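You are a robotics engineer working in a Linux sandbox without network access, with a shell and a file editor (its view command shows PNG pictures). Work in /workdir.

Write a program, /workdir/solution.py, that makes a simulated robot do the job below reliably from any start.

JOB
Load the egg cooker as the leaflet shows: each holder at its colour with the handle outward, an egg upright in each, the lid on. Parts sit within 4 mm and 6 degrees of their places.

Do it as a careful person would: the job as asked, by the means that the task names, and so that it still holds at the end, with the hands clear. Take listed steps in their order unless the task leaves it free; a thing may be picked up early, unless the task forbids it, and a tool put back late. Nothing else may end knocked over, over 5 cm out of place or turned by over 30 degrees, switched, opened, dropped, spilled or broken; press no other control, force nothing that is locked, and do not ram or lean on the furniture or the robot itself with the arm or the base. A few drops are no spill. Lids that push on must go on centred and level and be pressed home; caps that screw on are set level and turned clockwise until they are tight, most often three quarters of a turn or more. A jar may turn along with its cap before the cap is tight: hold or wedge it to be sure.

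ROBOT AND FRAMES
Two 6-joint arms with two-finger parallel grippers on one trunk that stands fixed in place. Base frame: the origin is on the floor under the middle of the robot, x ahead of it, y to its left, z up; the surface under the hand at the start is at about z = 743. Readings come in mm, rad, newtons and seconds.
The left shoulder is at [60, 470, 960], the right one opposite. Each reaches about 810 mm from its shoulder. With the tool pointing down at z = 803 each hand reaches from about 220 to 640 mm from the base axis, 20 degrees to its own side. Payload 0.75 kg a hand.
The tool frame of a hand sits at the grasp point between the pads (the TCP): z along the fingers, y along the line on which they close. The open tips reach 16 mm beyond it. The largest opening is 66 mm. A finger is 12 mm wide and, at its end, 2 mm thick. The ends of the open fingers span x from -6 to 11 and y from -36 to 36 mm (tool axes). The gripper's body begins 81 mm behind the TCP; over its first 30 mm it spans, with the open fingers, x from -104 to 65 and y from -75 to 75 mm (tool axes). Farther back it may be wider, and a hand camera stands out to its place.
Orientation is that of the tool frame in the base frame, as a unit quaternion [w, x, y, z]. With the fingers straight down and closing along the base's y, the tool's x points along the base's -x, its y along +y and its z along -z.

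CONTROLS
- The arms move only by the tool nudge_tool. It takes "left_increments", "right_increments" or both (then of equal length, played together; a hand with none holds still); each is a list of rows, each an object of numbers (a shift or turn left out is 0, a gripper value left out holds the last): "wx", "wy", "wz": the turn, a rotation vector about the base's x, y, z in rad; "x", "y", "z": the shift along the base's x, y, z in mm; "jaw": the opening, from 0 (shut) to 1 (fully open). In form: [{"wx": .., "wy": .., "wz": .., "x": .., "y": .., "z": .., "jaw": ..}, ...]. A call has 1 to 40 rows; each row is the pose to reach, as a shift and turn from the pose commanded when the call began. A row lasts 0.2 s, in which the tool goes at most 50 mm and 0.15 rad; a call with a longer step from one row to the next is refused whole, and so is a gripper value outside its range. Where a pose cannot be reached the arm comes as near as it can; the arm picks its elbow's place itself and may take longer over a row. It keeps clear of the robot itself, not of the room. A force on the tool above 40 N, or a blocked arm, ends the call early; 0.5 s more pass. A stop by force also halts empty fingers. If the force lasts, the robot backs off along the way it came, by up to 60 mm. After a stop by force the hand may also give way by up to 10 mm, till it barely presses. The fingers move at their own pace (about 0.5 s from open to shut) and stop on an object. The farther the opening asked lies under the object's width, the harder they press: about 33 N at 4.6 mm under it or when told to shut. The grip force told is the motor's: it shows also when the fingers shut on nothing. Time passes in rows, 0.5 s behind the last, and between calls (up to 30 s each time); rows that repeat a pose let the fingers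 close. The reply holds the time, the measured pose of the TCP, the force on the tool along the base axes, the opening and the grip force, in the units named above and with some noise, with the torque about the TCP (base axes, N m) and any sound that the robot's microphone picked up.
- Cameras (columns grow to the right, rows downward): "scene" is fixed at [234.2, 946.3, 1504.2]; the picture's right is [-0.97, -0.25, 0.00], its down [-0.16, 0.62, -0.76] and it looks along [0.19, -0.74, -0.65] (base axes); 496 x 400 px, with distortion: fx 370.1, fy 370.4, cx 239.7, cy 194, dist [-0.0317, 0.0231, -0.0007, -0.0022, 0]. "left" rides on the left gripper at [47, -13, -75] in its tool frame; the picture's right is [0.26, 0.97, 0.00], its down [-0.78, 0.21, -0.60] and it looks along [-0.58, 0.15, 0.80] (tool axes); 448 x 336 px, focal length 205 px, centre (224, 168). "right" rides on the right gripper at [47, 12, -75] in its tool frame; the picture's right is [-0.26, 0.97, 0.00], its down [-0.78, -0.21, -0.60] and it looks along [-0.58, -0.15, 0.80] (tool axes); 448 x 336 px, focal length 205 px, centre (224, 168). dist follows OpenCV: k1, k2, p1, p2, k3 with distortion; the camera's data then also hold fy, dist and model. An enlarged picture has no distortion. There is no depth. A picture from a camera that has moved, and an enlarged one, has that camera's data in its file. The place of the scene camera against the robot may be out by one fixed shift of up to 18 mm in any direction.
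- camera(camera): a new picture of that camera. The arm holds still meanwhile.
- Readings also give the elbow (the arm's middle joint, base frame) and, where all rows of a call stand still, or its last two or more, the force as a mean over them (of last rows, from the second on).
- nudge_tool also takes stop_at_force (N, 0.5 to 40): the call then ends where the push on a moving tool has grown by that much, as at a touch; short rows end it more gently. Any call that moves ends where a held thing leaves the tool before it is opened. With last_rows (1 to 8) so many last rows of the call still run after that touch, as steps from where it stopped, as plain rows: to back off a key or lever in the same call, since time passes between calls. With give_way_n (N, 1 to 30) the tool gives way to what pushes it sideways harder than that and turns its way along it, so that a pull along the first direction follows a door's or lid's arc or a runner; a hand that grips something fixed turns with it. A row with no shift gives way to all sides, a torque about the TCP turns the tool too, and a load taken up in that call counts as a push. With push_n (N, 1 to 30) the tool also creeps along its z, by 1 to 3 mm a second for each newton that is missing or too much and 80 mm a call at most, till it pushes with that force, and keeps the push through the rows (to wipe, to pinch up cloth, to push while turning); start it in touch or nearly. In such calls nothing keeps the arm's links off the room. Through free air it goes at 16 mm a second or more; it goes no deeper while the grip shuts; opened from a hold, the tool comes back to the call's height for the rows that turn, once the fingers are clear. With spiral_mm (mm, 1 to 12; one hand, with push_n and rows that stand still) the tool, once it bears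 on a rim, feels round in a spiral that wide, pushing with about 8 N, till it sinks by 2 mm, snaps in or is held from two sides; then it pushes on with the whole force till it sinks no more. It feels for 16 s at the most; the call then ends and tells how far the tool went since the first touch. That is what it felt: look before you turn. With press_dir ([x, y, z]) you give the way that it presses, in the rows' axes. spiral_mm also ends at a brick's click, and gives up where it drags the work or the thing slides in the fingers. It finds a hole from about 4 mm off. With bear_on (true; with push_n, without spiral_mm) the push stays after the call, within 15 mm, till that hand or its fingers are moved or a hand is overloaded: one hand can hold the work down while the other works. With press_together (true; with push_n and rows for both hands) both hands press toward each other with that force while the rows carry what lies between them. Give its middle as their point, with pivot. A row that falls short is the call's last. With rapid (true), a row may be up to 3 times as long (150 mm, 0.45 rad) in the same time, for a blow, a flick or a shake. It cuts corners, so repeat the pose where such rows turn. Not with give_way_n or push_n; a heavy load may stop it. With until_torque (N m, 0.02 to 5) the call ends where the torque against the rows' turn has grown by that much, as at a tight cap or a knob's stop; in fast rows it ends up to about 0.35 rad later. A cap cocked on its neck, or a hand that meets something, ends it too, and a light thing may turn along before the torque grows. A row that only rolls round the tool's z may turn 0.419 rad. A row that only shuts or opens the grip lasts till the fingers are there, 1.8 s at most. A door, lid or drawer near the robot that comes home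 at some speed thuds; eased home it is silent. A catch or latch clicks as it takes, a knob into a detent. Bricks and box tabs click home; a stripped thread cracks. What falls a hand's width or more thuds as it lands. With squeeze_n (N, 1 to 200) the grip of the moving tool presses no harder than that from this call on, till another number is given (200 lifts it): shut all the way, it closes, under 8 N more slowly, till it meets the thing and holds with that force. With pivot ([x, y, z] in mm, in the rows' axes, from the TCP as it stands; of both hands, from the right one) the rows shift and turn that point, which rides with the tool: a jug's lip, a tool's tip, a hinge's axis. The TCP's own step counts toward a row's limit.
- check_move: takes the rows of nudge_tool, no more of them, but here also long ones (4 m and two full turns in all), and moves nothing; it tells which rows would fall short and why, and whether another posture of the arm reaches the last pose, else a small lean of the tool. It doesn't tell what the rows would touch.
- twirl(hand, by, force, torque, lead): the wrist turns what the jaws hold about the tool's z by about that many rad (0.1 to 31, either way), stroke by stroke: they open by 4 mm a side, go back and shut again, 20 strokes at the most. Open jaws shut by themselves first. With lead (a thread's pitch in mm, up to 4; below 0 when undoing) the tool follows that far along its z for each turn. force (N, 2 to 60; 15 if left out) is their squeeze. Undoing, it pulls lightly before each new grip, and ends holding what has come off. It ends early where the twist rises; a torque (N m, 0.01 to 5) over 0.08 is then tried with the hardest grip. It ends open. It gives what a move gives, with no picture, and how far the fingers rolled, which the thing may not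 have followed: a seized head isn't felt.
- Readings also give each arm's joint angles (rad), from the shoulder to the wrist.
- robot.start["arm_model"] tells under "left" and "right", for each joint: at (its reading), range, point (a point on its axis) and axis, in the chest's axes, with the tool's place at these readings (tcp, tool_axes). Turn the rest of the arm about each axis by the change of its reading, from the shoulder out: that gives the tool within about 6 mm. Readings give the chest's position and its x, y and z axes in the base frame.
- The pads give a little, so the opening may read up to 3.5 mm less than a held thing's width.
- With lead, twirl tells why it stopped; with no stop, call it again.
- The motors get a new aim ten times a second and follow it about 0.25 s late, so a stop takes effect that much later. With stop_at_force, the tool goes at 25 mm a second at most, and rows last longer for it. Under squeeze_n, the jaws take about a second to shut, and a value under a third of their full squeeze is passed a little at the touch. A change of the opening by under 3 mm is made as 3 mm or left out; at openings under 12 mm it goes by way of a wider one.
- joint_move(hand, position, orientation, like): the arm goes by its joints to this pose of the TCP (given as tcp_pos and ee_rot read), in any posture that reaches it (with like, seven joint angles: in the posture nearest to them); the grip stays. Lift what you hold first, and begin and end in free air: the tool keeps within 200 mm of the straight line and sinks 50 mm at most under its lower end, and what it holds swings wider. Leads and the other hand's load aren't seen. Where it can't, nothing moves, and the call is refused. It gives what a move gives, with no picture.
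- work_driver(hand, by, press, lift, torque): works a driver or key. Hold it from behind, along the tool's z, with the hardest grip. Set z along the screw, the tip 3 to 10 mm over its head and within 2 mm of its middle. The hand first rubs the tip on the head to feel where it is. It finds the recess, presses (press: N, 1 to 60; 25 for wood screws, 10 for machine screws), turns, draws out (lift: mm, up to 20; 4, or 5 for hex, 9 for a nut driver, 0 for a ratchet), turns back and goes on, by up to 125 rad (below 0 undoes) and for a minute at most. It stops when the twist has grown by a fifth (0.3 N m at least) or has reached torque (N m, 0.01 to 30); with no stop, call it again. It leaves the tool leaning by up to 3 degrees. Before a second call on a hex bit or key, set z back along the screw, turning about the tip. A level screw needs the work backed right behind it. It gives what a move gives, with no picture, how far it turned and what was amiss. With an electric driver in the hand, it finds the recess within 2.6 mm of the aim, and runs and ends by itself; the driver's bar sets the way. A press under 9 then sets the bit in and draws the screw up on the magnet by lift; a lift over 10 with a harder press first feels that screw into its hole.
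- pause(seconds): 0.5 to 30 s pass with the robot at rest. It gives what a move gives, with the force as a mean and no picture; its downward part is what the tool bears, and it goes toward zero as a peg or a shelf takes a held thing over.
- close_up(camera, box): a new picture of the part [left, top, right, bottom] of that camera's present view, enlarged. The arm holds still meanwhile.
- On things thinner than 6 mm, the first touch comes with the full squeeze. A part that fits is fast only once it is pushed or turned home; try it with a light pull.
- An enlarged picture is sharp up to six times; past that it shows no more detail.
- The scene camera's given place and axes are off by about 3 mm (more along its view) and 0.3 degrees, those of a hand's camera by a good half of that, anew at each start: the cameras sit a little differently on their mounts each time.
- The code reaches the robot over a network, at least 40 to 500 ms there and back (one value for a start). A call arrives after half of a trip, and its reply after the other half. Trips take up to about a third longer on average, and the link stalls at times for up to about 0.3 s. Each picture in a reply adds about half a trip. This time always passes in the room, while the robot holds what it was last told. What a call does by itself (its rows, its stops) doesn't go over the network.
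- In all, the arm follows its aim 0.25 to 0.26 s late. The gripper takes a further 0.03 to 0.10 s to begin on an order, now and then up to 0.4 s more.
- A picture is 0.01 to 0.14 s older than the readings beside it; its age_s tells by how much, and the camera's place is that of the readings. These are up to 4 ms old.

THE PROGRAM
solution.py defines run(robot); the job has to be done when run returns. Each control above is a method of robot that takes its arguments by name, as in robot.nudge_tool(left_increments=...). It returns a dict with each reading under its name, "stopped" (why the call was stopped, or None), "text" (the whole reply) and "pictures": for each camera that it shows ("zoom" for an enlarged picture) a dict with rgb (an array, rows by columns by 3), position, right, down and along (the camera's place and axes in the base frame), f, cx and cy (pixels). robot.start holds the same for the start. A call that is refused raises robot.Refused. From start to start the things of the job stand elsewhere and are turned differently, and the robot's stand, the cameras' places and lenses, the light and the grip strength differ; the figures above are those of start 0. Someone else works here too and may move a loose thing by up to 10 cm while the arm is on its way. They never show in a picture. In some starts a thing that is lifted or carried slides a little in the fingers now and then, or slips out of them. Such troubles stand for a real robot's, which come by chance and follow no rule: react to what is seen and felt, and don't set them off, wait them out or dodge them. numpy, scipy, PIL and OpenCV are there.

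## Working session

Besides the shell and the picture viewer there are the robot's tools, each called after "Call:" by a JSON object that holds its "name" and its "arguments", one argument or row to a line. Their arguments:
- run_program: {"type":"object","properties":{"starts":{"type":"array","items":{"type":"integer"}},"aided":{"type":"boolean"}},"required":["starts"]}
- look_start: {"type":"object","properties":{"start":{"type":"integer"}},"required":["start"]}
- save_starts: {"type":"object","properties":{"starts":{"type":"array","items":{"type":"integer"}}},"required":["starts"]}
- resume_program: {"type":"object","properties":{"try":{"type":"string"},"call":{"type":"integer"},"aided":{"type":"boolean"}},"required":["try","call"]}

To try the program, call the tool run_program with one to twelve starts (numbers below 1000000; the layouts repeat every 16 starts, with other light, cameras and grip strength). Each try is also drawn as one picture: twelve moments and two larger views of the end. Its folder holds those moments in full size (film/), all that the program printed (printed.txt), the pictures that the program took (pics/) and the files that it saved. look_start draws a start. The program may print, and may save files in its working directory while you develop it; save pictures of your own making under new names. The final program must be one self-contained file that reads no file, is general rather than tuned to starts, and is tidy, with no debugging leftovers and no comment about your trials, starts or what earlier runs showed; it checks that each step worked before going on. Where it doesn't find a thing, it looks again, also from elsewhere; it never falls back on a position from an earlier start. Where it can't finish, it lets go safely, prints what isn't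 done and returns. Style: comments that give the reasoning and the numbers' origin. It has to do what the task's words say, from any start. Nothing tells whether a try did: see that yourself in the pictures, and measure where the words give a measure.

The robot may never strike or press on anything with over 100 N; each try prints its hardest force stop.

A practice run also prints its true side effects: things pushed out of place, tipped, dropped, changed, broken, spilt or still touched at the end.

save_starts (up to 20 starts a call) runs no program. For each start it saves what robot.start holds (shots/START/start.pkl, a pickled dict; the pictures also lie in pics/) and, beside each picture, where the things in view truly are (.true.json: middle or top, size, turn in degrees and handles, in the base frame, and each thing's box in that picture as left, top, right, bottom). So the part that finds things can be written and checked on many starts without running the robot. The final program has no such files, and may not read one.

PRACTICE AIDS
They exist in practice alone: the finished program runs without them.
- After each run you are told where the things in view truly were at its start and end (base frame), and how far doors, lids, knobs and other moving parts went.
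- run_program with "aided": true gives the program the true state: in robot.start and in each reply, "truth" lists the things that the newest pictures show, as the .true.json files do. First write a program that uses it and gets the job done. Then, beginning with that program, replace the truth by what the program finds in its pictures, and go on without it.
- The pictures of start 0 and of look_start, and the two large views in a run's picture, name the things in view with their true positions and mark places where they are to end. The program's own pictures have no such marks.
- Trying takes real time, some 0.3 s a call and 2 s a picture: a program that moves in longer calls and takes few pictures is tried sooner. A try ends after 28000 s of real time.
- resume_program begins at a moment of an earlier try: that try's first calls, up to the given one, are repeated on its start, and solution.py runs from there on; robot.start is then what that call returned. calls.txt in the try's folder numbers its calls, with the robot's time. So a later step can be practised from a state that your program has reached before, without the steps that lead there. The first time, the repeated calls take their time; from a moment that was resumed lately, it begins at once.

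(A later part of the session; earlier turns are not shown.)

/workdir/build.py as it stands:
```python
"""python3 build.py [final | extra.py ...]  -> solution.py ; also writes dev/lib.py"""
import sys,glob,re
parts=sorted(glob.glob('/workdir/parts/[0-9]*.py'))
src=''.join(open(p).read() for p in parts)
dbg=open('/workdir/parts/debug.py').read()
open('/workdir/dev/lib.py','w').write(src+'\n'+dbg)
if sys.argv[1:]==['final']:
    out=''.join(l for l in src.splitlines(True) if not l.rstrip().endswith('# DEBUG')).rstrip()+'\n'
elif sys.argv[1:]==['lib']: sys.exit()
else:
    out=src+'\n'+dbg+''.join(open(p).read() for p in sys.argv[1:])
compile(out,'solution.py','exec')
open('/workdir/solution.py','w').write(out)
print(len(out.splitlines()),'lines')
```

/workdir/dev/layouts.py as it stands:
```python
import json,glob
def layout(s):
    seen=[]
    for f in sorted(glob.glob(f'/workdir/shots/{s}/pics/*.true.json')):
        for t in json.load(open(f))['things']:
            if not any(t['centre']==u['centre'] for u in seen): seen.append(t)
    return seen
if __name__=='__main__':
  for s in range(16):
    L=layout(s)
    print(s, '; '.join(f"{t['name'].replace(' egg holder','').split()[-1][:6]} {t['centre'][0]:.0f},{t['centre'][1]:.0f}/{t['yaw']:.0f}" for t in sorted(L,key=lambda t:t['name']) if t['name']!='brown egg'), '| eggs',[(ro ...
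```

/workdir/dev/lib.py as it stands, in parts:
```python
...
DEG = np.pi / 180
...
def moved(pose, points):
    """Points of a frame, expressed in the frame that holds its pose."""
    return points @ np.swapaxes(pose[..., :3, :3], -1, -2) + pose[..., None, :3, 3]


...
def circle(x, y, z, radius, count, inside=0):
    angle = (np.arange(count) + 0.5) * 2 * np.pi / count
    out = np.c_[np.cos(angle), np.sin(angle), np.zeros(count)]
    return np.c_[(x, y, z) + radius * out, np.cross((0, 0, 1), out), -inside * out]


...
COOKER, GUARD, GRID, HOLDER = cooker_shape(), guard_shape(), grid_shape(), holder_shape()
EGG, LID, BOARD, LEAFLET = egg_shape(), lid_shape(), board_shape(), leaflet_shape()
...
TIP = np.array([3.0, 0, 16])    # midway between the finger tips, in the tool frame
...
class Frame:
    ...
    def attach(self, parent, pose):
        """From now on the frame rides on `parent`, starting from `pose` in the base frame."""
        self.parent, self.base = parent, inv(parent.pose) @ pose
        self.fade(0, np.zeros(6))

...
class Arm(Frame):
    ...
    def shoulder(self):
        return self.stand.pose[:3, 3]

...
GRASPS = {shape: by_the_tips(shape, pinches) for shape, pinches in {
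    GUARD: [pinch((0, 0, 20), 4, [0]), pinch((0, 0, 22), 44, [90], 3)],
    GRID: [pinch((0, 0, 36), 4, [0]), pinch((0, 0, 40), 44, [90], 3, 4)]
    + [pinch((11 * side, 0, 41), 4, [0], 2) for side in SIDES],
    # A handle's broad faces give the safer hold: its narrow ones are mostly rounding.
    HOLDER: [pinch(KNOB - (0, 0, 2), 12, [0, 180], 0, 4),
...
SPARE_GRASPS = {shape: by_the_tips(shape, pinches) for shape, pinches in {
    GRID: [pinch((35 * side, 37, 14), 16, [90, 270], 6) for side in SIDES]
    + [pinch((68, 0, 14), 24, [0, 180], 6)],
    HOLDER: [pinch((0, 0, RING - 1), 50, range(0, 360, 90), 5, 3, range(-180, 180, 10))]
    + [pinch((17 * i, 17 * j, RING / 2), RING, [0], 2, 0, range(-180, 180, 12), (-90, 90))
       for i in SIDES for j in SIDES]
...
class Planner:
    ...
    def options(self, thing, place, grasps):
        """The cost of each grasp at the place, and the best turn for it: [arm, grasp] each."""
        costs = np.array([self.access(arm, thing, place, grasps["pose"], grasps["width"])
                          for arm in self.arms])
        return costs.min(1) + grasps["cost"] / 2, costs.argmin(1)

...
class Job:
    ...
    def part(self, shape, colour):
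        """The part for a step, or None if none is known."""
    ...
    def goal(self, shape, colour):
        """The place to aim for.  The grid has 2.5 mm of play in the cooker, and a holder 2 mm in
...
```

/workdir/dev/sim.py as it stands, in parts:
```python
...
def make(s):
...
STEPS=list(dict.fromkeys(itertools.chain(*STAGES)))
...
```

```bash
cd /workdir && cat parts/9_job.py; cat dev/t_opt.py
```

```text
# ------------------------------------------------------------------------------------- the job

# A step is a kind of part and a colour.  The leaflet orders the stages, but not the steps within
# one.  Holders stay in the later stages because their neighbours and the eggs may nudge them.
HOLDERS, EGGS = ([(shape, colour) for colour in COLOURS] for shape in (HOLDER, EGG))
STAGES = [[(GUARD, None)], [(GRID, None)], HOLDERS[:3], HOLDERS, HOLDERS + EGGS, [(LID, None)]]
# The share of the tolerance beyond which a part is taken up, for each round over a stage.  The
# first rounds keep a quarter for the error of measuring; the later ones are for mishaps.
ROUNDS = (0.75, 0.75, 0.75, 1, 1, 1.25, 1.25, 1.25)


class Job:
    def __init__(self, robot):
        self.world = World()
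        self.arms = [Arm(robot, self.world, side) for side in ("left", "right")]
        self.planner = Planner(self.world, self.arms)
        self.lookout = Lookout(robot, self.planner)
        self.cells = {}         # colour: the cell at its mark
        self.transfer = None    # the one that is under way

    @property
    def cooker(self):
        if not self.world.all(COOKER):
            raise Trouble("the cooker is not found")
        return self.world.all(COOKER)[0]

    def prepare(self):
        """Swing the arms out of the view, high over all things, and find those."""
        for arm in self.arms:
            arm.take_over()
        for arm in self.arms:
            self.attempt(arm.follow, [np.r_[arm.joints[0], arm.parked[1:]], arm.parked], 35)
        self.attempt(self.lookout.survey)
        for _ in range(3):
            self.attempt(self.study_cooker)
            if self.cells:
                return self.attempt(self.lookout.search)
        raise Trouble("it is not known which holder goes where")

    def study_cooker(self):
        """Read the marks, and learn each arm's errors, from five pictures by each hand."""
        votes = np.zeros((6, 6))
        for arm in self.arms[::-1]:
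            for view in self.lookout.tour(self.cooker.pose[:3, 3] + (0, 0, RIM), 5, [arm]):
                self.lookout.take_in(view)
                votes += self.lookout.read_marks(view, self.cooker)
        pairs = linear_sum_assignment(votes, maximize=True)
        debug_say("cooker", self.cooker.pose[:3, 3], yaw_of(self.cooker.pose) / DEG, votes[pairs], pairs[1])  # DEBUG
        if np.count_nonzero(votes[pairs]) < 5:
            raise Trouble("the marks on the rim cannot be read")
        self.cells = {COLOURS[colour]: CELLS[cell] for colour, cell in zip(*pairs)}

    def part(self, shape, colour):
        """The part for a step, or None if none is known."""
        parts = self.world.all(shape)
        if shape is HOLDER:
            parts = [part for part in parts if part.colour == colour]
        if shape is EGG:
            holder = self.part(HOLDER, colour)
            parts = [part for part in parts if part.parent in (self.world.table, holder)]
        # An egg that is in this holder already; or else the nearest, since it may bar the others.
        return min(parts, default=None, key=lambda part: (
            part.parent is self.world.table, part.tries,
            min(norm(part.middle - arm.shoulder) for arm in self.arms)))

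    def loaded(self, shape, colour):
        """The step's part if it is in the cooker, or else None."""
        part = self.part(shape, colour)
        return part if part and part.in_cooker else None

    def seat(self, shape, colour):
        """The place that the leaflet shows for a part."""
        floor = FLOOR + GUARD_PLATE
        if shape is GUARD:      # its feet are set in, so the close fit begins at the plate
            return Place(shape, self.cooker, shift(z=FLOOR), RIM - FLOOR - 8)
        if shape is GRID:
            return Place(shape, self.cooker, shift(z=floor), RIM - floor)
        if shape is LID:        # it passes between the handles
            return Place(shape, self.cooker, shift(z=RIM - LID_RIB), 48)
        if shape is HOLDER:
            x, side = self.cells[colour]
            outward = flat(x, side * ROW, floor, (side - 1) * np.pi / 2)
            return Place(shape, self.cooker, outward, GRID_WALL)
        if not self.loaded(HOLDER, colour):
            raise Trouble("the holder for this egg is not in the cooker")
        # An egg keeps away from the handle's stem for as long as it can.
        return Place(shape, self.loaded(HOLDER, colour), shift(z=EGG_IN_RING), 6, (0, -7, 0))

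    def goal(self, shape, colour):
        """The place to aim for.  The grid has 2.5 mm of play in the cooker, and a holder 2 mm in
        the grid: it enters its cell in the middle and then uses most of that toward its seat."""
        place, grid = self.seat(shape, colour), self.loaded(GRID, None)
        if shape is HOLDER and grid:
            middle = flat(*grid.local[:2, 3], 0, wrapped(yaw_of(grid.local), np.pi)) @ place.local
            toward = np.clip((place.local - middle)[:3, 3], -1.5, 1.5)
            place.local, place.mouth = shift(*toward) @ middle, self.cooker.pose[:3, :3] @ -toward
        return place

    def misfit(self, step):
        """How much of the tolerance of 4 mm and 6 degrees the step's part uses up."""
        part = self.loaded(*step)
        if not part:
            return np.inf
        error = self.seat(*step).error(part)
        return max(norm(error[:3]) / 4, norm(error[3:]) / 6)

    def place_of(self, thing, goal):
        """The thing's present place, with the depth from which it has to be lifted straight."""
        if thing.parent is goal.parent:
            return Place(thing.shape, thing.parent, thing.local, goal.depth)
        raised = thing.shape is EGG and thing.pose[2, 3] > self.world.height + EGG_IN_BOARD / 2
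        return Place(thing.shape, thing.parent, thing.local, 10 * raised)

    def bring(self, step):
        """Bring a part to its place, by way of the table where one grasp does not serve."""
        thing, goal = self.part(*step), self.goal(*step)
        if not thing:
            raise Trouble(f"{self.describe(step)} is not found")
        thing.tries += 1
        for _ in range(7):
            start = self.place_of(thing, goal)
            if (thing.shape in OPENINGS and not thing.in_cooker
                    and not self.planner.can_take(thing, start)):
                self.get_at(thing)
                continue
            arm, grasp, target = self.planner.first_leg(thing, start, goal)
            self.transfer = Transfer(self.lookout, arm, thing, start)
            self.transfer.grasp(grasp["pose"], grasp["width"])
            if target is goal and norm(goal.error(thing)[:3]) < 6:
                self.transfer.set_right(goal)
            else:
                self.transfer.lift()
                self.transfer.put(target)
            self.transfer = None
            debug_save(self)  # DEBUG
            if target is goal:
                debug_say("misfit", self.describe(step), round(self.misfit(step), 2), self.seat(*step).error(thing))  # DEBUG
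                return
        raise Trouble(f"the {thing} gets no nearer to its place")

    def get_at(self, thing):
        """Rake a thing that is out of reach nearer, or else put aside a neighbour that bars it."""
        for view in self.lookout.tour(thing.middle, 3):
            self.lookout.take_in(view)
        rake, arm, grasp, places = self.planner.raking(thing)
        debug_say("rake", rake, arm.side, grasp["width"], len(places))  # DEBUG
        rake.tries += 1
        self.transfer = Transfer(self.lookout, arm, rake, Place(HOLDER, rake.parent, rake.local))
        self.transfer.grasp(grasp["pose"], grasp["width"])
        self.transfer.lift()
        if places:
            self.transfer.rake(thing, places)
        self.transfer.set_aside()
        self.transfer = None
        if not self.lookout.look_again(thing):
            raise Trouble(f"the {thing} is not where the rake should have left it")
        debug_save(self)  # DEBUG

    def review(self, stage):
        """Measure anew, from three sides, how the parts of a stage sit."""
        for part in filter(None, (self.loaded(*step) for step in stage)):
            part.loosen(doubt(0, 0, 1, 0) if part.shape is EGG else doubt(1, 0, 0, 1),
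                        shift(*part.middle))
        for view in self.lookout.tour(self.cooker.pose[:3, 3] + (0, 0, RIM), 3):
            self.lookout.take_in(view)
        for step in stage:  # DEBUG
            debug_say("review", self.describe(step), round(self.misfit(step), 2), self.loaded(*step) and self.seat(*step).error(self.loaded(*step)))  # DEBUG

    def recover(self):
        """Free the hand, find out anew where things are, and look closely at the doubtful ones."""
        if self.transfer:
            self.transfer.abandon()
            self.transfer = None
        for arm in self.arms:
            arm.take_over()
        settled = [thing for thing in self.world.things
                   if not thing.tries or thing.parent is not self.world.table]
        self.lookout.survey()
        self.lookout.search()
        for spot in [thing.middle for thing in self.world.things if thing not in settled]:
            for view in self.lookout.tour(spot, 3):
                self.lookout.take_stock(view, spot)
        for egg in self.world.all(EGG):
            if tilt_of(egg.pose) > 45 * DEG:
                self.lookout.tell_ends(egg)

    def attempt(self, action, *arguments):
        """Carry out an action, and recover if it meets with trouble."""
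        for _ in range(5):
            try:
                return action(*arguments)
            except Trouble as trouble:
                print("Trouble:", trouble)
                debug_say("TROUBLE", trouble)  # DEBUG
                action, arguments = self.recover, ()
        raise Trouble("one trouble follows another")

    def load(self):
        for stage in STAGES:
            if debug_skip(self, stage): continue  # DEBUG
            for allowed in ROUNDS:
                allowed /= 2 if stage[0][0] is GRID else 1     # the holders inherit its error
                amiss = [step for step in stage if self.misfit(step) > allowed]
                if not amiss:
                    break
                for step in amiss:
                    self.attempt(self.bring, step)
                self.attempt(self.review, stage)
            if max(map(self.misfit, stage)) > 2.5:
                raise Trouble("nothing more may go in while a part is out of its place")

    def describe(self, step):
        shape, colour = step
        return f"the {NAMES[shape]}" + (f" for the {colour} mark" if colour else "")

    def finish(self):
        """Leave the hands empty and clear, and tell what is not done."""
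        try:
            if self.transfer:
                self.transfer.lay_down()
            self.planner.park()
        except Trouble as trouble:
            print("Not parked:", trouble)
        steps = dict.fromkeys(itertools.chain(*STAGES))
        undone = [self.describe(step) for step in steps if self.misfit(step) > 1]
        print("Not in place: " + ", ".join(undone) if undone else "The egg cooker is loaded.")
        debug_end(self)  # DEBUG


def run(robot):
    job = Job(robot)
    try:
        job.prepare()
        debug_save(job)  # DEBUG
        job.load()
    except Trouble as trouble:
        print("Giving up:", trouble)
    job.finish()

DBG.update(settle=False, eggs=False, cap=5000)
```

```bash
cd /workdir && cp -r parts parts_v6 && cat dev/sim.py && cat parts/debug.py | head -120 && ls shots | tr '\n' ' '
```

```text
from lib import *
import lib,json,sys,time
from layouts import layout
DBG.update(draw=False,screen=True,fit=False); lib.debug_say=lambda *a:None
K=pickle.load(open('/workdir/dev/cookers.pkl','rb'))
class R: pass
last={}
def dp(self, thing, taking, leaving, costs, places, target, arm, grasp): last.update(cost=costs.min(),take=taking.min(),leave=leaving[0].min(),n=len(places),g=grasp.copy())
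lib.debug_plan=dp
def make(s):
    r=R();r.start=pickle.load(open(f'/workdir/shots/{s}/start.pkl','rb'));job=Job(r);w=job.world;z=K[s]['z']
    w.table.base=shift(z=z)
    for a in job.arms: a.reading=a.parked.copy()
    c=K[s]['cooker'];c=flat(*c[:2,3],z,yaw_of(c));l=K[s].get('leaflet',c@shift(80,200));l=flat(*l[:2,3],z,yaw_of(l))
    w.things+=[Thing(COOKER,w.table,c),Thing(LEAFLET,w.table,l)]
    for t in layout(s):
        shape=[k for k,n in NAMES.items() if n.split()[-1]==t['name'].split()[-1]][0]
        if shape is LEAFLET: continue
        p=flat(*t['centre'][:2],z,t['yaw']*DEG)
        if shape is HOLDER: p=p@shift(y=-5)
        if shape is EGG and t['centre'][2]>z+31: p=shift(z=6)@p
        th=Thing(shape,w.table,p);w.things.append(th)
        if shape is HOLDER: th.votes[t['name'].split()[0]]=1
    job.cells=dict(zip(COLOURS,[(x,side) for side in (1,-1) for x in COLUMNS]))
    return job
def bring(job,step,thing=None):
    thing=thing or job.part(*step);goal=job.goal(*step);out=''
    for _ in range(6):
        t=time.time()
        try: arm,g,target=job.planner.first_leg(thing,job.place_of(thing,goal),goal)
        except Trouble: out+='NOWAY';break
        out+=f"{arm.side[0].upper()}{last['take']:.0f}" + (f"[{time.time()-t:.0f}s]" if time.time()-t>15 else '')
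        thing.attach(target.parent,target.pose)
        if target is goal: out+=f">{last['leave']:.0f}"+(f"w{g['width']:.0f}" if thing.shape is HOLDER else f"(r{np.arcsin(g['pose'][2,1])/DEG:.0f},z{moved(g['pose'],TIP)[0,2]-24.5:.0f})" if thing.shape is EGG and last['leave']>3 else '');break
    thing.attach(goal.parent,goal.pose)
    return out
STEPS=list(dict.fromkeys(itertools.chain(*STAGES)))
if __name__=='__main__':
    for s in map(int,sys.argv[1:]):
        job=make(s);print(s,*[bring(job,st) for st in STEPS],flush=True)
import pickle, time, os
np.set_printoptions(precision=1, suppress=True, linewidth=170)
DBG = dict(n=0, draw=True, cand=False, send=False, fit=True, dir='.')
def overlay(view, items, scale=2):
    im = np.clip(255 * (np.clip(view.image, 0, 255) / 255) ** 0.7, 0, 255).astype(np.uint8)[:, :, ::-1].copy()
    im[view.free == 0] = im[view.free == 0] // 2 + np.uint8([50, 0, 0])
    im = cv2.resize(im, None, fx=scale, fy=scale, interpolation=cv2.INTER_CUBIC)
    for shape, pose, blockers in items:
        edges = view.visible(shape, pose, blockers)
        if len(edges) < 2: continue
        t, n, f = view.nearest_edges(pose, edges, 3)
        px = view.pixels(moved(pose, edges[:, :3]))
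        ok = f & (np.abs(((t - px) * n).sum(1)) < 1.2)
        for p, k in zip(px, ok):
            cv2.circle(im, tuple(int(a) for a in np.round(((p + .5) * scale - .5) * 16)), 18 if scale > 1 else 12, (0, 255, 0) if k else (0, 0, 255), -1, cv2.LINE_AA, 4)
    return im
def debug_fit(view, thing, pose, blockers, quality, hits, step, surprise):
    import sys
    f = sys._getframe(3)
    main = f.f_code.co_name != 'take_in'
    if not main and not DBG.get('all'): return
    DBG['n'] += 1
    if DBG['fit']:
        log(f"   fit#{DBG['n']} {view.camera.name} {thing}: q={quality:.2f} hits={hits} step={step[:3]} {step[3:] / DEG} s={surprise:.0f}")
    if thing.shape is EGG and DBG.get('eggs') and view.image.shape[1] < 600:
        pickle.dump(dict(image=cv2.imencode('.png', np.uint8(view.image.round()))[1], free=cv2.imencode('.png', view.free)[1], focal=view.focal, centre=view.centre, cam=view.camera.pose, name=view.camera.name, pose=pose,
                         prior=thing.pose, held=type(thing.parent.parent).__name__ == 'Arm', blockers=[(NAMES[s], p) for s, p in blockers]), open(f"egg{DBG['n']:03d}.pkl", 'wb'))
    if DBG['draw']:
        im = overlay(view, [(thing.shape, pose, blockers)], 2 if view.image.shape[1] < 600 else 1)
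        if view.image.shape[1] >= 600:
            c = view.pixels(moved(pose, thing.shape.corners)); lo = np.maximum(c.min(0) - 40, 0).astype(int); hi = (c.max(0) + 40).astype(int)
            im = im[lo[1]:max(hi[1], lo[1] + 5), lo[0]:max(hi[0], lo[0] + 5)]
        if im.size: cv2.imwrite(f"{DBG['dir']}/fit{DBG['n']:03d}.jpg", im, [cv2.IMWRITE_JPEG_QUALITY, 85])
def debug_plan(self, thing, taking, leaving, costs, places, target, arm, grasp):
    P = grasp['pose']
    debug_say("plan", thing, "take", taking.min(1), "leave", leaving[0].min(1), "->", self.arms[arm].side, round(costs.min(), 1), places[target].pose[:2, 3] if target else "goal",
              "lean/roll", np.arcsin(P[2, :2]) / DEG, "w", grasp['width'], "tips", moved(P, TIP)[0], len(places))
def debug_cand(view, shape, pose, quality, hits, needed):
    if DBG['cand']:
        w = view.camera.pose @ pose
        print(f"      cand {NAMES[shape]} {w[:3, 3]} yaw {yaw_of(w) / DEG:.0f} tilt {tilt_of(w) / DEG:.0f} q={quality:.2f} hits={hits}/{needed:.0f}")
def debug_settle(arm, tool, miss):
    if DBG.get('settle'): print(f"      settle {miss.max():.1f} dq={1000 * (arm.inverse(tool) - arm.joints)}")
def debug_truth(arm, thing):
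    if 'truth' not in arm.robot.start: return ''
    c = moved(thing.pose, thing.shape.corners).mean(0)
    t = arm.robot.camera(camera=arm.side).get('truth') or []
    t = [x for x in t if NAMES[thing.shape].split()[-1] == x['name'].split()[-1] and norm(np.array(x['centre']) - c) < 35]
    return f"est {c} tilt {tilt_of(thing.pose) / DEG:.1f} truth " + str([(x['centre'], x['tilt'], x['yaw']) for x in t])
def debug_end(job):
    robot = job.lookout.scene.robot
    if 'truth' not in robot.start: return
    truth = robot.camera(camera='scene')['truth']
    rows = []
    for shape, colour in dict.fromkeys(itertools.chain(*STAGES)):
        if not job.loaded(shape, colour): continue
        cell = job.cells.get(colour)
        local = {GUARD: (0, 0, 47), GRID: (0, 0, 68), LID: (0, 0, 120)}.get(shape) or (cell[0], cell[1] * (44 if shape is HOLDER else 39), 99 if shape is HOLDER else 76)
        want = moved(job.cooker.pose, np.array([local], float))[0]
        c = [x for x in truth if x['name'].split()[-1] == NAMES[shape].split()[-1] and norm(np.array(x['centre']) - want) < 30]
        if c: rows.append((shape, np.array(c[0]['centre']) - want, c[0]['tilt']))
    if not rows: return
    off = np.median([r[1] for r in rows], 0)
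    print('END offset', off, *[f"{NAMES[s].split()[-1]}:" + ','.join(f"{norm(e - off):.1f}/{t}" for k, e, t in rows if k is s) for s in (GUARD, GRID, HOLDER, EGG, LID)])
def debug_save(job):
    keep = [(o, o.robot) for o in [job.lookout.scene] + job.arms + [a.camera for a in job.arms]]
    reps = [a.reply for a in job.arms]
    names = {id(v): k for k, v in globals().items() if isinstance(v, Shape) or (isinstance(v, type) and v.__module__ == Job.__module__)}
    def enc(o, memo):
        if isinstance(o, Shape): return ('shape', names[id(o)])
        if id(type(o)) in names:
            if id(o) not in memo:
                memo[id(o)] = None
                memo[id(o)] = (names[id(type(o))], {k: enc(v, memo) for k, v in o.__dict__.items() if k not in ('robot', 'reply')})
            return ('ref', id(o))
        if isinstance(o, (list, tuple)): return (type(o).__name__, [enc(x, memo) for x in o])
        if isinstance(o, Counter): return ('val', o)
        if isinstance(o, dict): return ('dict', [(enc(k, memo), enc(v, memo)) for k, v in o.items()])
        return ('val', o)
    memo = {}
    DBG['saved'] = DBG.get('saved', -1) + 1
    pickle.dump((enc(job, memo), memo), open(f"job{DBG['saved']:02d}.pkl", 'wb'))
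    log('saved', DBG['saved'], 't =', max(r['time'] for r in reps))
def debug_skip(job, stage):
    later = STAGES[STAGES.index(stage) + 1:]
    return any(job.loaded(*s) for l in later for s in l if s not in stage)
def debug_load(path, robot=None):
    root, memo = pickle.load(open(path, 'rb')) if isinstance(path, str) else pickle.loads(path)
    objs = {k: object.__new__(globals()[v[0]]) for k, v in memo.items()}
    def dec(e):
        k, v = e
        return (globals()[v] if k == 'shape' else objs[v] if k == 'ref' else [dec(x) for x in v] if k == 'list' else tuple(dec(x) for x in v) if k == 'tuple'
                else {dec(a): dec(b) for a, b in v} if k == 'dict' else v)
    for k, (n, d) in memo.items():
        objs[k].__dict__.update({a: dec(b) for a, b in d.items()}); objs[k].robot = robot
    job = dec(root)
    if robot:
        for a in job.arms: a.read(robot.start)
    return job
def log(*a):
    if DBG.get('screen'): print(*a)
    else:
        with open('log.txt', 'a') as f: print(*a, file=f)
def debug_say(*a):
    log(f"[{DBG.get('t', 0):.0f}]", *a)
def debug_send(arm, commands, opening, options):
    r = arm.reply; DBG['t'] = r['time']
    if r['time'] > DBG.get('cap', 1e9): raise RuntimeError('time cap of the practice run')
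    odd = [l for l in r['text'].split('\n') if 'reach' in l or 'stopped' in l or 'sound' in l or 'heard' in l]
    if DBG['send'] or odd:
        log(f"      send {arm.side} t={r['time']} rows={len(commands)} tcp={arm.tool.pose[:3, 3]} F={r[arm.side + '_wrist_force']} w={arm.opening} g={r[arm.side + '_finger_force']}", odd or '')


0 1 10 1007 103 11 12 13 14 15 16 17 18 19 2 20 21 22 23 24 25 26 27 28 29 3 30 31 34 37 38 39 4 5 50000 500007 50002 50003 50005 50007 50008 50011 50012 50013 50014 50016 50023 50032 50039 50048 50055 50064 50080 50096 50112 55 6 60001 60002 60003 60004 60005 60006 60008 60009 60010 60011 60012 60013 60014 60015 60018 60019 60021 60034 60050 60066 7 70001 70002 70003 70004 70005 70006 70008 70009 70010 70011 70012 70013 70014 70015 70018 70020 70025 70027 70031 70034 71 8 87 9 
```

```bash
cd /workdir && export OMP_NUM_THREADS=1 && python3 build.py lib && cat > dev/eggg.py <<'E'
from sim import *
import lib
def run(s):
    job=make(s)
    for st in STEPS[:8]:
        th=job.part(*st);g=job.goal(*st);th.attach(g.parent,g.pose)
    out=[]
    for st in STEPS[8:14]:
        th=job.part(*st);goal=job.goal(*st);P=job.planner
        gs=np.concatenate([GRASPS[EGG],SPARE_GRASPS[EGG]])
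        c,t=P.options(th,goal,gs);c=c-gs['cost']/2
        tipz=np.array([moved(g,TIP)[0,2] for g in gs['pose']])-24.5
        short=np.round(np.array([ (moved(inv(g),np.array([0,0,24.5]))[0,2]-16) for g in gs['pose']]))
        roll=np.abs(np.arcsin(gs['pose'][:,2,1])/DEG)
        row=[]
        for lo,hi in ((-9,0),(0,4),(4,7),(7,9.4),(9.4,13)):
            m=(short>lo)&(short<=hi)
            cc=c[:,m].min(0)+0.0*roll[m];k=cc.argmin()
            row.append(f"{cc[k]:.1f}r{roll[m][k]:.0f}" if np.isfinite(cc[k]) else '-')
        out.append('/'.join(row));th.attach(goal.parent,goal.pose)
    print(s,*out,sep='\n    ',flush=True)
for s in map(int,sys.argv[1:]): run(s)
E
cd dev && timeout 550 python3 eggg.py 0 3 15
```

```text
0
    7.5r12/2.9r12/0.8r15/0.1r15/0.2r0
    0.4r0/0.1r3/0.1r6/0.0r15/0.1r6
    7.3r12/2.5r15/0.8r15/0.1r15/0.1r0
    10.8r12/2.5r15/0.7r18/0.3r18/0.5r15
    0.2r0/0.1r3/0.1r0/0.1r0/0.0r0
    7.5r12/2.4r15/0.7r18/0.3r18/0.3r15
3
    11.3r6/6.6r15/2.1r15/0.9r18/1.5r3
    1.0r0/0.4r3/0.2r6/0.1r15/0.1r6
    8.2r12/3.4r12/1.6r12/0.8r12/0.6r3
    -/12.5r27/10.0r30/-/8.6r3
    1.5r6/0.6r0/0.3r0/0.2r0/0.1r0
    14.8r12/11.0r9/8.3r9/5.7r6/3.6r6
15
    9.8r12/3.5r12/1.4r15/0.5r15/1.3r3
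    0.8r0/0.3r3/0.1r6/0.1r15/0.1r6
    7.8r12/3.1r12/1.3r12/0.5r12/0.4r3
    -/10.5r24/5.9r27/12.3r6/7.8r6
    1.4r6/0.3r3/0.2r0/0.1r0/0.1r0
    11.4r12/11.0r9/8.3r9/5.7r6/3.6r6
```

```bash
cd /workdir && cat dev/slides.py; ls runs | grep -E "^03[3-6]" | tr '\n' ' '; grep -h "TROUBLE" runs/03[3-6]*/log.txt | sed 's/^\[[0-9]*\] //' | sed 's/[0-9.]\+ mm/N mm/' | cut -c1-150 | sort | uniq -c | sort -rn | head -40
```

```text
import glob,re,numpy as np,sys
from collections import Counter
N=Counter();D=Counter()
for f in sorted(sum((glob.glob(f'/workdir/runs/{r}_*/log.txt') for r in sys.argv[1:]),[])):
    out=[];kind='?';prev=None
    for l in open(f):
        m=re.match(r'\[(\d+)\] plan (.*?) take.*tips \[(.*?)\]',l)
        if m:
            kind=m[2].split()[-1];z=float(m[3].split()[2]);prev=None
            if kind=='egg': kind+='H' if z>27 else 'L'
            N[kind]+=1
        if '] rake ' in l: kind='rake';prev=None
        m=re.match(r'\[(\d+)\] in hand True ([\d.]+) \[(.*?)\]',l)
        if m:
            v=np.array(m[3].split(),float)
            if prev is None: prev=v*0
            d=v-prev;prev=v
            if abs(d[2])>2.2 or np.abs(d[3:5]).max()>2.5: out.append(f"{m[1]}:{kind} z{d[2]:.0f} r{np.abs(d[3:5]).max():.0f}")
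        if 'TROUBLE' in l and 'held thing left' in l: out.append(l.split()[0]+kind+' OUT');D[kind]+=1
    if out: print(f.split('/')[-2].replace('_start',' '),*out[:9],sep=' | ')
print(N,D)
033_start11 033_start15 033_start17 033_start18 033_start20 033_start22 033_start24 033_start28 033_start29 033_start3 034_start15 034_start23 034_start500007 034_start7 035_start500007 036_start15 036_start18 036_start23 036_start40000 036_start40001 036_start40004 036_start40006 036_start40009 036_start40010 036_start500007      20 TROUBLE no hand can bring the egg to its place
      8 TROUBLE the holder for the white mark is not found
      8 TROUBLE no hand can get at the red holder
      7 TROUBLE no hand can bring the holder grid to its place
      4 TROUBLE there is no place to set the element guard down
      4 TROUBLE the holder grid is no longer where it was
      4 TROUBLE the holder for the blue mark is not found
      4 TROUBLE the egg is no longer where it was
      2 TROUBLE the left arm did not finish its move: stopped in row 17 (left hand): the held thing left the tool; the commanded pose is now the measured one
      2 TROUBLE the left arm cannot reach that pose
      2 TROUBLE the element guard is not found
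      2 TROUBLE the element guard does not go down into its place
      1 TROUBLE the yellow holder does not go down into its place
      1 TROUBLE the yellow holder does not fit its place as it is held
      1 TROUBLE the white holder does not fit its place as it is held
      1 TROUBLE the right arm cannot reach that pose
      1 TROUBLE the red holder is not seen in the hand
      1 TROUBLE the lid is no longer where it was
      1 TROUBLE the left arm did not finish its move: stopped in row 7 (left hand): the held thing left the tool; the commanded pose is now the measured one
      1 TROUBLE the left arm did not finish its move: stopped in row 5 (left hand): the held thing left the tool; the commanded pose is now the measured one
      1 TROUBLE the left arm did not finish its move: stopped in row 20 (left hand): the held thing left the tool; the commanded pose is now the measured one
      1 TROUBLE the left arm did not finish its move: stopped in row 2 (left hand): the held thing left the tool; the commanded pose is now the measured one
      1 TROUBLE the left arm did not finish its move: stopped in row 18 (left hand): the held thing left the tool; the commanded pose is now the measured one
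      1 TROUBLE the left arm did not finish its move: stopped in row 13 (left hand): the held thing left the tool; the commanded pose is now the measured one
      1 TROUBLE the fingers shut to N mm instead of on the egg
      1 TROUBLE the element guard is no longer where it was
      1 TROUBLE the egg for the yellow mark is not found
      1 TROUBLE the egg does not go down into its place
      1 TROUBLE the cooker is not found
      1 TROUBLE the black holder does not fit its place as it is held
```

```bash
cd /workdir && python3 dev/slides.py 033 034 036 | cut -c1-260; grep -h -B7 "does not fit its place as" runs/036_start1[58]/log.txt | cut -c1-190; grep -h -B4 "cannot reach that pose" runs/03[3-6]*/log.txt | cut -c1-190
```

```text
033 11 | 791:holder z3 r4 | 1523:eggL z-3 r0
033 15 | 2112:holder z-3 r0 | 2752:eggL z3 r0 | 2899:eggL z4 r0 | 3053:lid z-3 r1
033 17 | 199:guard z-5 r0 | 688:holder z-5 r1 | 996:holder z-6 r0
033 18 | 372:grid z-2 r1 | [931]holder OUT
033 20 | 291:grid z2 r0 | 602:holder z-4 r2 | 761:holder z-4 r1 | 910:holder z2 r0 | 957:holder z-14 r1 | 1397:eggL z-9 r1 | [1402]eggL OUT | 1850:eggL z-2 r1 | 2190:holder z-5 r0
033 22 | 320:grid z-4 r1 | 887:holder z-3 r1 | 893:holder z4 r0 | 1139:eggL z-3 r0 | 1208:eggH z-3 r0 | 1349:eggL z-4 r2
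033 24 | 462:holder z-4 r1 | 466:holder z3 r1 | 708:holder z-3 r1 | 820:holder z-5 r1 | 1599:eggL z-8 r1 | [1677]eggH OUT | 2000:lid z-5 r1
033 28 | 322:guard z-3 r0 | 594:holder z2 r0 | 885:holder z-2 r0 | 1002:holder z-5 r0 | 1068:holder z-4 r1 | 1073:holder z-3 r1 | 2145:eggL z-4 r2
033 29 | 1466:eggL z-4 r1 | 1682:eggL z-3 r1 | 1838:eggL z-6 r1 | 1992:eggL z-3 r0
033 3 | 753:holder z-4 r1 | 1049:holder z-4 r1 | 1529:eggL z-4 r1 | 2270:lid z-3 r2 | 2275:lid z3 r1
034 15 | 554:guard z-3 r0 | 557:guard z3 r0
034 500007 | 212:guard z-1 r6 | 236:guard z-1 r6 | 250:guard z0 r12 | 252:guard z0 r7 | 263:guard z2 r13 | 270:guard z2 r8
034 7 | 353:grid z3 r1 | 356:grid z-4 r0 | 630:holder z7 r1 | 633:holder z-6 r1 | 860:holder z9 r1 | 864:holder z-7 r2 | 969:holder z9 r1 | 974:holder z-8 r1 | 1688:eggH z6 r3
036 15 | 642:holder z-4 r4 | 746:holder z3 r1 | 880:holder z2 r0 | 1277:holder z-6 r0 | [1754]eggH OUT
036 18 | 181:guard z-7 r0 | 674:grid z-2 r3 | 750:grid z0 r4 | [2060]eggH OUT | 2744:eggL z-11 r0 | [3005]eggL OUT
036 23 | 617:rake z-3 r4 | 655:holder z-4 r5
036 40000 | 347:guard z0 r5 | 349:guard z0 r3 | 362:guard z0 r6 | 372:guard z0 r4 | 393:guard z0 r4 | 406:guard z-3 r1 | 819:holder z-2 r0
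036 40004 | 2142:eggL z-5 r0
036 40006 | 576:holder z-2 r0
036 40009 | 1407:holder z-3 r1 | 1461:holder z-2 r1 | 1466:holder z-11 r1 | 1558:holder z-4 r1 | 2524:eggL z-3 r3 | [3350]lid OUT | 3539:lid z-0 r7 | 3551:lid z-2 r13 | 3554:lid z1 r4
036 40010 | 2420:lid z3 r14 | 2425:lid z-2 r3 | 2434:lid z-2 r19
Counter({'holder': 217, 'eggL': 155, 'eggH': 85, 'grid': 45, 'guard': 26, 'lid': 20}) Counter({'eggH': 3, 'eggL': 2, 'lid': 2, 'holder': 1})
[628] in hand True 16.8 [ 0.1  1.6  0.5  0.3 -0.3 -0.5] 
[628] put costs 0.746443415732619
   fit#76 left black holder: q=1.00 hits=35 step=[ 0.   1.9 -3.6] [ 0.9 -0.1 -0.3] s=11
   fit#77 scene black holder: q=0.83 hits=93 step=[-2.4  6.3 -2. ] [ 3.6  0.4 -0.4] s=5
   fit#78 scene black holder: q=0.84 hits=94 step=[-3.1  6.  -1.5] [ 3.7  0.4 -0.2] s=4
[642] in hand True 16.8 [-0.6  8.9 -3.8  4.8 -0.  -1.2] est [572.8  20.9 931. ] tilt 4.3 truth [([570.0, 20.0, 929.0], 5, -90.0)]
[642] put costs inf
[642] TROUBLE the black holder does not fit its place as it is held
--
[436] in hand True 11.0 [ 2.3  0.4 -1.3  0.5 -1.2 -0.8] est [674.4 499.5 922.9] tilt 86.8 truth [([674.0, 501.0, 924.0], 87, -140.0)]
[436] put costs 0.40768368972360974
   fit#54 left yellow holder: q=0.84 hits=76 step=[ 2.2 -0.3 -2.6] [-0.1 -0.9 -0. ] s=12
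   fit#55 left yellow holder: q=0.84 hits=75 step=[ 2.1 -0.2 -2.5] [-0.1 -0.8 -0.4] s=1
   fit#56 scene yellow holder: q=0.95 hits=123 step=[ 1.2 -0.2 -2.5] [ 0.  -0.4  0.5] s=9
[451] in hand True 10.8 [ 5.   0.1 -2.9  0.4 -2.5 -0.5] est [316.9  12.9 937.2] tilt 1.8 truth [([319.0, 13.0, 937.0], 2, 1.0)]
[451] put costs inf
[451] TROUBLE the yellow holder does not fit its place as it is held
--
[969] in hand True 11.0 [-1.1  0.9 -0.8  0.5  0.4  0.4] 
[969] put costs 0.1190322388017462
   fit#143 right white holder: q=0.84 hits=36 step=[-0.4  0.4 -0.5] [ 0.2  0.1 -0.1] s=1
   fit#144 scene white holder: q=0.74 hits=43 step=[ 1.5  0.5 -2.7] [-0.3  0.  -0.4] s=12
   fit#145 scene white holder: q=0.92 hits=55 step=[ 2.3  1.6 -1.5] [-1.4 -0.3  0.2] s=3
[984] in hand True 10.8 [-1.5  1.1 -1.4  0.6  0.5  0.3] est [279.7 112.3 975.5] tilt 1.2 truth [([281.0, 116.0, 972.0], 1, -150.0)]
[984] put costs inf
[984] TROUBLE the white holder does not fit its place as it is held
   fit#308 left egg: q=0.72 hits=33 step=[ 0.6 -3.8 -4.3] [-6.4 -0.1 -1. ] s=3
   fit#309 scene egg: q=0.47 hits=8 step=[2.1 0.4 3.1] [ 0.6 -0.   0.1] s=1
   fit#310 scene egg: q=0.89 hits=17 step=[-1.2  2.2  3.7] [2.7 0.1 0.3] s=2
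[1692] in hand True 41.3 [-0.5 -0.6  2.  -3.3 -0.4 -0.9] est [640.9 218.4 834. ] tilt 5.9 truth [([634.0, 216.0, 832.0], 3, 15.0)]
[1692] TROUBLE the left arm cannot reach that pose
--
   fit#387 right egg: q=0.47 hits=30 step=[-3.   0.1  1. ] [0.2 1.8 0.4] s=4
   fit#388 right egg: q=0.48 hits=31 step=[-0.9 -1.7  1. ] [-2.6  0.3  0.1] s=0
   fit#389 scene egg: q=0.02 hits=1 step=[-1.2 -0.3  0.6] [ 0.  -0.2  0.2] s=0
   fit#390 scene egg: q=0.56 hits=22 step=[-5.5  0.1 -0.1] [-4.2 -8.3  1. ] s=5
[3171] TROUBLE the right arm cannot reach that pose
--
   fit#299 left lid: q=0.97 hits=59 step=[ 0.6 -1.  -2.5] [-3.  -1.3  0.4] s=2
   fit#300 scene lid: q=0.77 hits=98 step=[0.6 1.5 1.5] [-1.2  0.2 -0.1] s=16
   fit#301 scene lid: q=0.80 hits=107 step=[4.3 1.5 1.5] [-1.3 -1.4  1.1] s=5
[2425] in hand True 20.6 [ -0.5  -6.   -0.6 -16.4   2.1  -0.6] est [550.7 102.1 903.7] tilt 4.1 truth [([551.0, 97.0, 901.0], 3, 77.0)]
[2425] TROUBLE the left arm cannot reach that pose
```

```bash
cd /workdir && grep -n "guard" runs/036_start40000/log.txt | head -32 | cut -c1-150; grep -n "in hand" runs/036_start40000/log.txt | head -12 | cut -c1-190
```

```text
28:[164] search [590. -40. 765.] ['element guard', 'egg board', 'egg', 'holder']
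31:[200] search [ 550.  -200.   764.8] ['element guard', 'egg board', 'egg']
34:[229] search [ 670.  -360.   764.7] ['element guard', 'egg']
45:[263] search [430.  120.  764.8] ['element guard']
46:   fit#22 left element guard: q=0.93 hits=144 step=[-0.   0.1  0.4] [-0.1  0.   0. ] s=0
47:[294] found element guard [376.7 336.5 762.2] 0
49:[294] plan element guard take [ 0. inf] leave [0.4 inf] -> left 0.6 goal lean/roll [18.  0.] w 4.0 tips [ 0.  0. 20.] 1
50:   fit#23 left element guard: q=0.79 hits=151 step=[ 0.2 -0.2  0.9] [-0.1  0.  -0.1] s=1
51:   fit#24 left element guard: q=0.98 hits=199 step=[-9.5 -0.2  1. ] [-0.1  0.1 -0.1] s=4
52:   fit#25 left element guard: q=0.81 hits=115 step=[ 0.5 -0.1  0.9] [-0.1  0.  -0. ] s=3
53:   fit#26 left element guard: q=0.93 hits=135 step=[-9.2 -0.2  0.9] [-0.1  0.  -0. ] s=4
54:   fit#27 left element guard: q=0.91 hits=104 step=[-0.   0.2 -0. ] [ 0.  -0.  -0.1] s=1
57:   fit#28 left element guard: q=0.94 hits=87 step=[ 0.5 -0.1 -0.2] [-0.1 -0.2  0. ] s=0
60:   fit#29 left element guard: q=0.92 hits=86 step=[-0.  -0.1 -0.1] [-0.1  0.  -0. ] s=0
61:   fit#30 scene element guard: q=0.53 hits=48 step=[-0.4  1.1  0.6] [-0.3  0.   0. ] s=3
62:   fit#31 scene element guard: q=0.87 hits=86 step=[-3.8  4.6 -5.8] [-0.4  0.1 -0.2] s=3
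65:   fit#32 left element guard: q=0.93 hits=87 step=[-0.4  0.2  0.2] [0.2 1.1 0.2] s=3
66:   fit#33 scene element guard: q=0.52 hits=52 step=[ 0.5 -0.3  0.7] [0.1 0.6 0.1] s=5
67:   fit#34 scene element guard: q=0.76 hits=87 step=[-6.3  1.5 -1.3] [0.8 0.2 0.1] s=2
71:   fit#35 left element guard: q=0.85 hits=53 step=[-1.9  0.3 -0.3] [ 0.2  3.7 -0.1] s=15
72:   fit#36 left element guard: q=0.87 hits=55 step=[-2.2  0.2  0. ] [0.3 5.1 0.1] s=1
75:   fit#37 left element guard: q=0.91 hits=81 step=[-1.2 -0.1 -0.1] [-0.3  2.7  0. ] s=6
76:   fit#38 scene element guard: q=0.67 hits=40 step=[0.2 0.1 0.4] [-0.1  0.4  0. ] s=2
77:   fit#39 scene element guard: q=0.80 hits=69 step=[-5.4  2.4 -2.3] [ 0.5 -0.2 -0.3] s=2
81:   fit#40 left element guard: q=0.85 hits=63 step=[-2.4 -0.  -0.7] [-0.2  5.  -0.2] s=26
82:   fit#41 left element guard: q=0.86 hits=64 step=[-2.7 -0.1 -0.3] [-0.3  5.8 -0.1] s=1
85:   fit#42 left element guard: q=0.86 hits=82 step=[-0.8  0.3 -0.2] [0.4 2.  0.3] s=6
86:   fit#43 left element guard: q=0.85 hits=79 step=[-0.8  0.2 -0.1] [0.5 2.1 0.3] s=0
87:   fit#44 scene element guard: q=0.58 hits=25 step=[0.2 0.  0.2] [-0.   0.2  0.1] s=1
88:   fit#45 scene element guard: q=0.90 hits=44 step=[-6.4  1.9 -2.3] [-0.  -0.6 -0.1] s=2
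92:   fit#46 left element guard: q=0.82 hits=64 step=[-1.7 -0.1 -0.3] [-0.2  3.9 -0.4] s=17
93:   fit#47 left element guard: q=0.81 hits=65 step=[-1.8 -0.1  0. ] [-0.3  4.4 -0.4] s=1
58:[310] in hand True 3.6 [ 0.2 -0.  -0.1  0.1 -0.   0.1] 
63:[324] in hand True 3.6 [ 0.3 -0.  -0.1 -0.  -0.   0. ] est [587.4 154.5 889.6] tilt 0.9 truth [([581.0, 157.0, 896.0], 1, -87.0)]
68:[329] in hand True 3.6 [-0.2  0.1 -0.1  0.2  1.2  0.1] est [580.1 156.8 866.9] tilt 1.6 truth [([576.0, 156.0, 869.0], 2, -87.0)]
73:[347] in hand True 3.6 [-2.4  0.2 -0.   0.6  6.3  0.2] 
78:[349] in hand True 3.6 [-3.3  0.1  0.4  0.3  9.3  0.3] est [582.2 147.7 864.8] tilt 3.9 truth [([580.0, 153.0, 865.0], 4, -87.0)]
83:[362] in hand True 3.6 [-6.   0.   0.5 -0.  15.1  0.2] 
89:[364] in hand True 3.6 [-6.7  0.2  0.5  0.4 17.   0.4] est [583.6 154.3 862. ] tilt 2.0 truth [([580.0, 154.0, 865.0], 3, -87.0)]
94:[372] in hand True 3.6 [-8.5  0.1  1.  -0.  21.3  0. ] 
99:[375] in hand True 3.6 [-9.1  0.   1.  -0.1 23.   0.1] est [585.  150.5 863.4] tilt 1.9 truth [([581.0, 151.0, 868.0], 2, -87.0)]
104:[393] in hand True 3.6 [-10.6  -0.1   1.5  -0.5  27.   -0.1] 
110:[400] in hand True 3.6 [-10.5  -0.    1.4  -0.1  26.9   0. ] est [580.  148.3 892.3] tilt 1.3 truth [([577.0, 154.0, 893.0], 2, -87.0)]
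116:[406] in hand True 3.6 [-11.3   0.   -1.3  -0.1  26.    0.1] est [317.8 -29.1 889.9] tilt 0.2 truth [([320.0, -24.0, 891.0], 0, -120.0)]
```

```bash
cd /workdir && export OMP_NUM_THREADS=1 && cat dev/layouts.py | head -30 && cat > dev/top.py <<'E'
from sim import *
def top(job,scale=0.42,extra=()):
    im=np.full((int(900*scale),int(1700*scale),3),255,np.uint8)
    px=lambda p:np.c_[(850-p[:,1])*scale,(950-p[:,0])*scale].astype(int)
    for a in job.arms:
        for r in (700,750,820): cv2.circle(im,tuple(px(a.shoulder[None])[0].tolist()),int(r*scale),(200,200,200),1)
    for t in job.world.things:
        col={EGG:(0,120,220),HOLDER:(200,0,0),GRID:(0,150,0),GUARD:(100,100,100),LID:(200,0,200)}.get(t.shape,(0,0,0))
        for p in px(moved(t.pose,t.shape.skin)): cv2.circle(im,tuple(p.tolist()),0,col,-1)
    for pts in extra:
        for p in px(pts): cv2.circle(im,tuple(p.tolist()),0,(0,0,255),-1)
    return im
if __name__=='__main__':
    ims=[top(make(int(s))) for s in sys.argv[1:]]
    for im,s in zip(ims,sys.argv[1:]): cv2.putText(im,s,(5,20),0,0.6,(0,0,0))
    cv2.imwrite('/tmp/top.png',np.vstack([np.hstack(ims[i:i+2]) for i in range(0,len(ims),2)]))
E
cd dev && python3 top.py 40000 50002 500007 60001 2>&1 | tail -1; python3 top.py 50048 50002 500007 60001 2>&1 | tail -1
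```

```text
import json,glob
def layout(s):
    seen=[]
    for f in sorted(glob.glob(f'/workdir/shots/{s}/pics/*.true.json')):
        for t in json.load(open(f))['things']:
            if not any(t['centre']==u['centre'] for u in seen): seen.append(t)
    return seen
if __name__=='__main__':
  for s in range(16):
    L=layout(s)
    print(s, '; '.join(f"{t['name'].replace(' egg holder','').split()[-1][:6]} {t['centre'][0]:.0f},{t['centre'][1]:.0f}/{t['yaw']:.0f}" for t in sorted(L,key=lambda t:t['name']) if t['name']!='brown egg'), '| eggs',[(round(t['centre'][0]),round(t['centre'][1])) for t in L if t['name']=='brown egg'])
FileNotFoundError: [Errno 2] No such file or directory: '/workdir/shots/40000/start.pkl'
```

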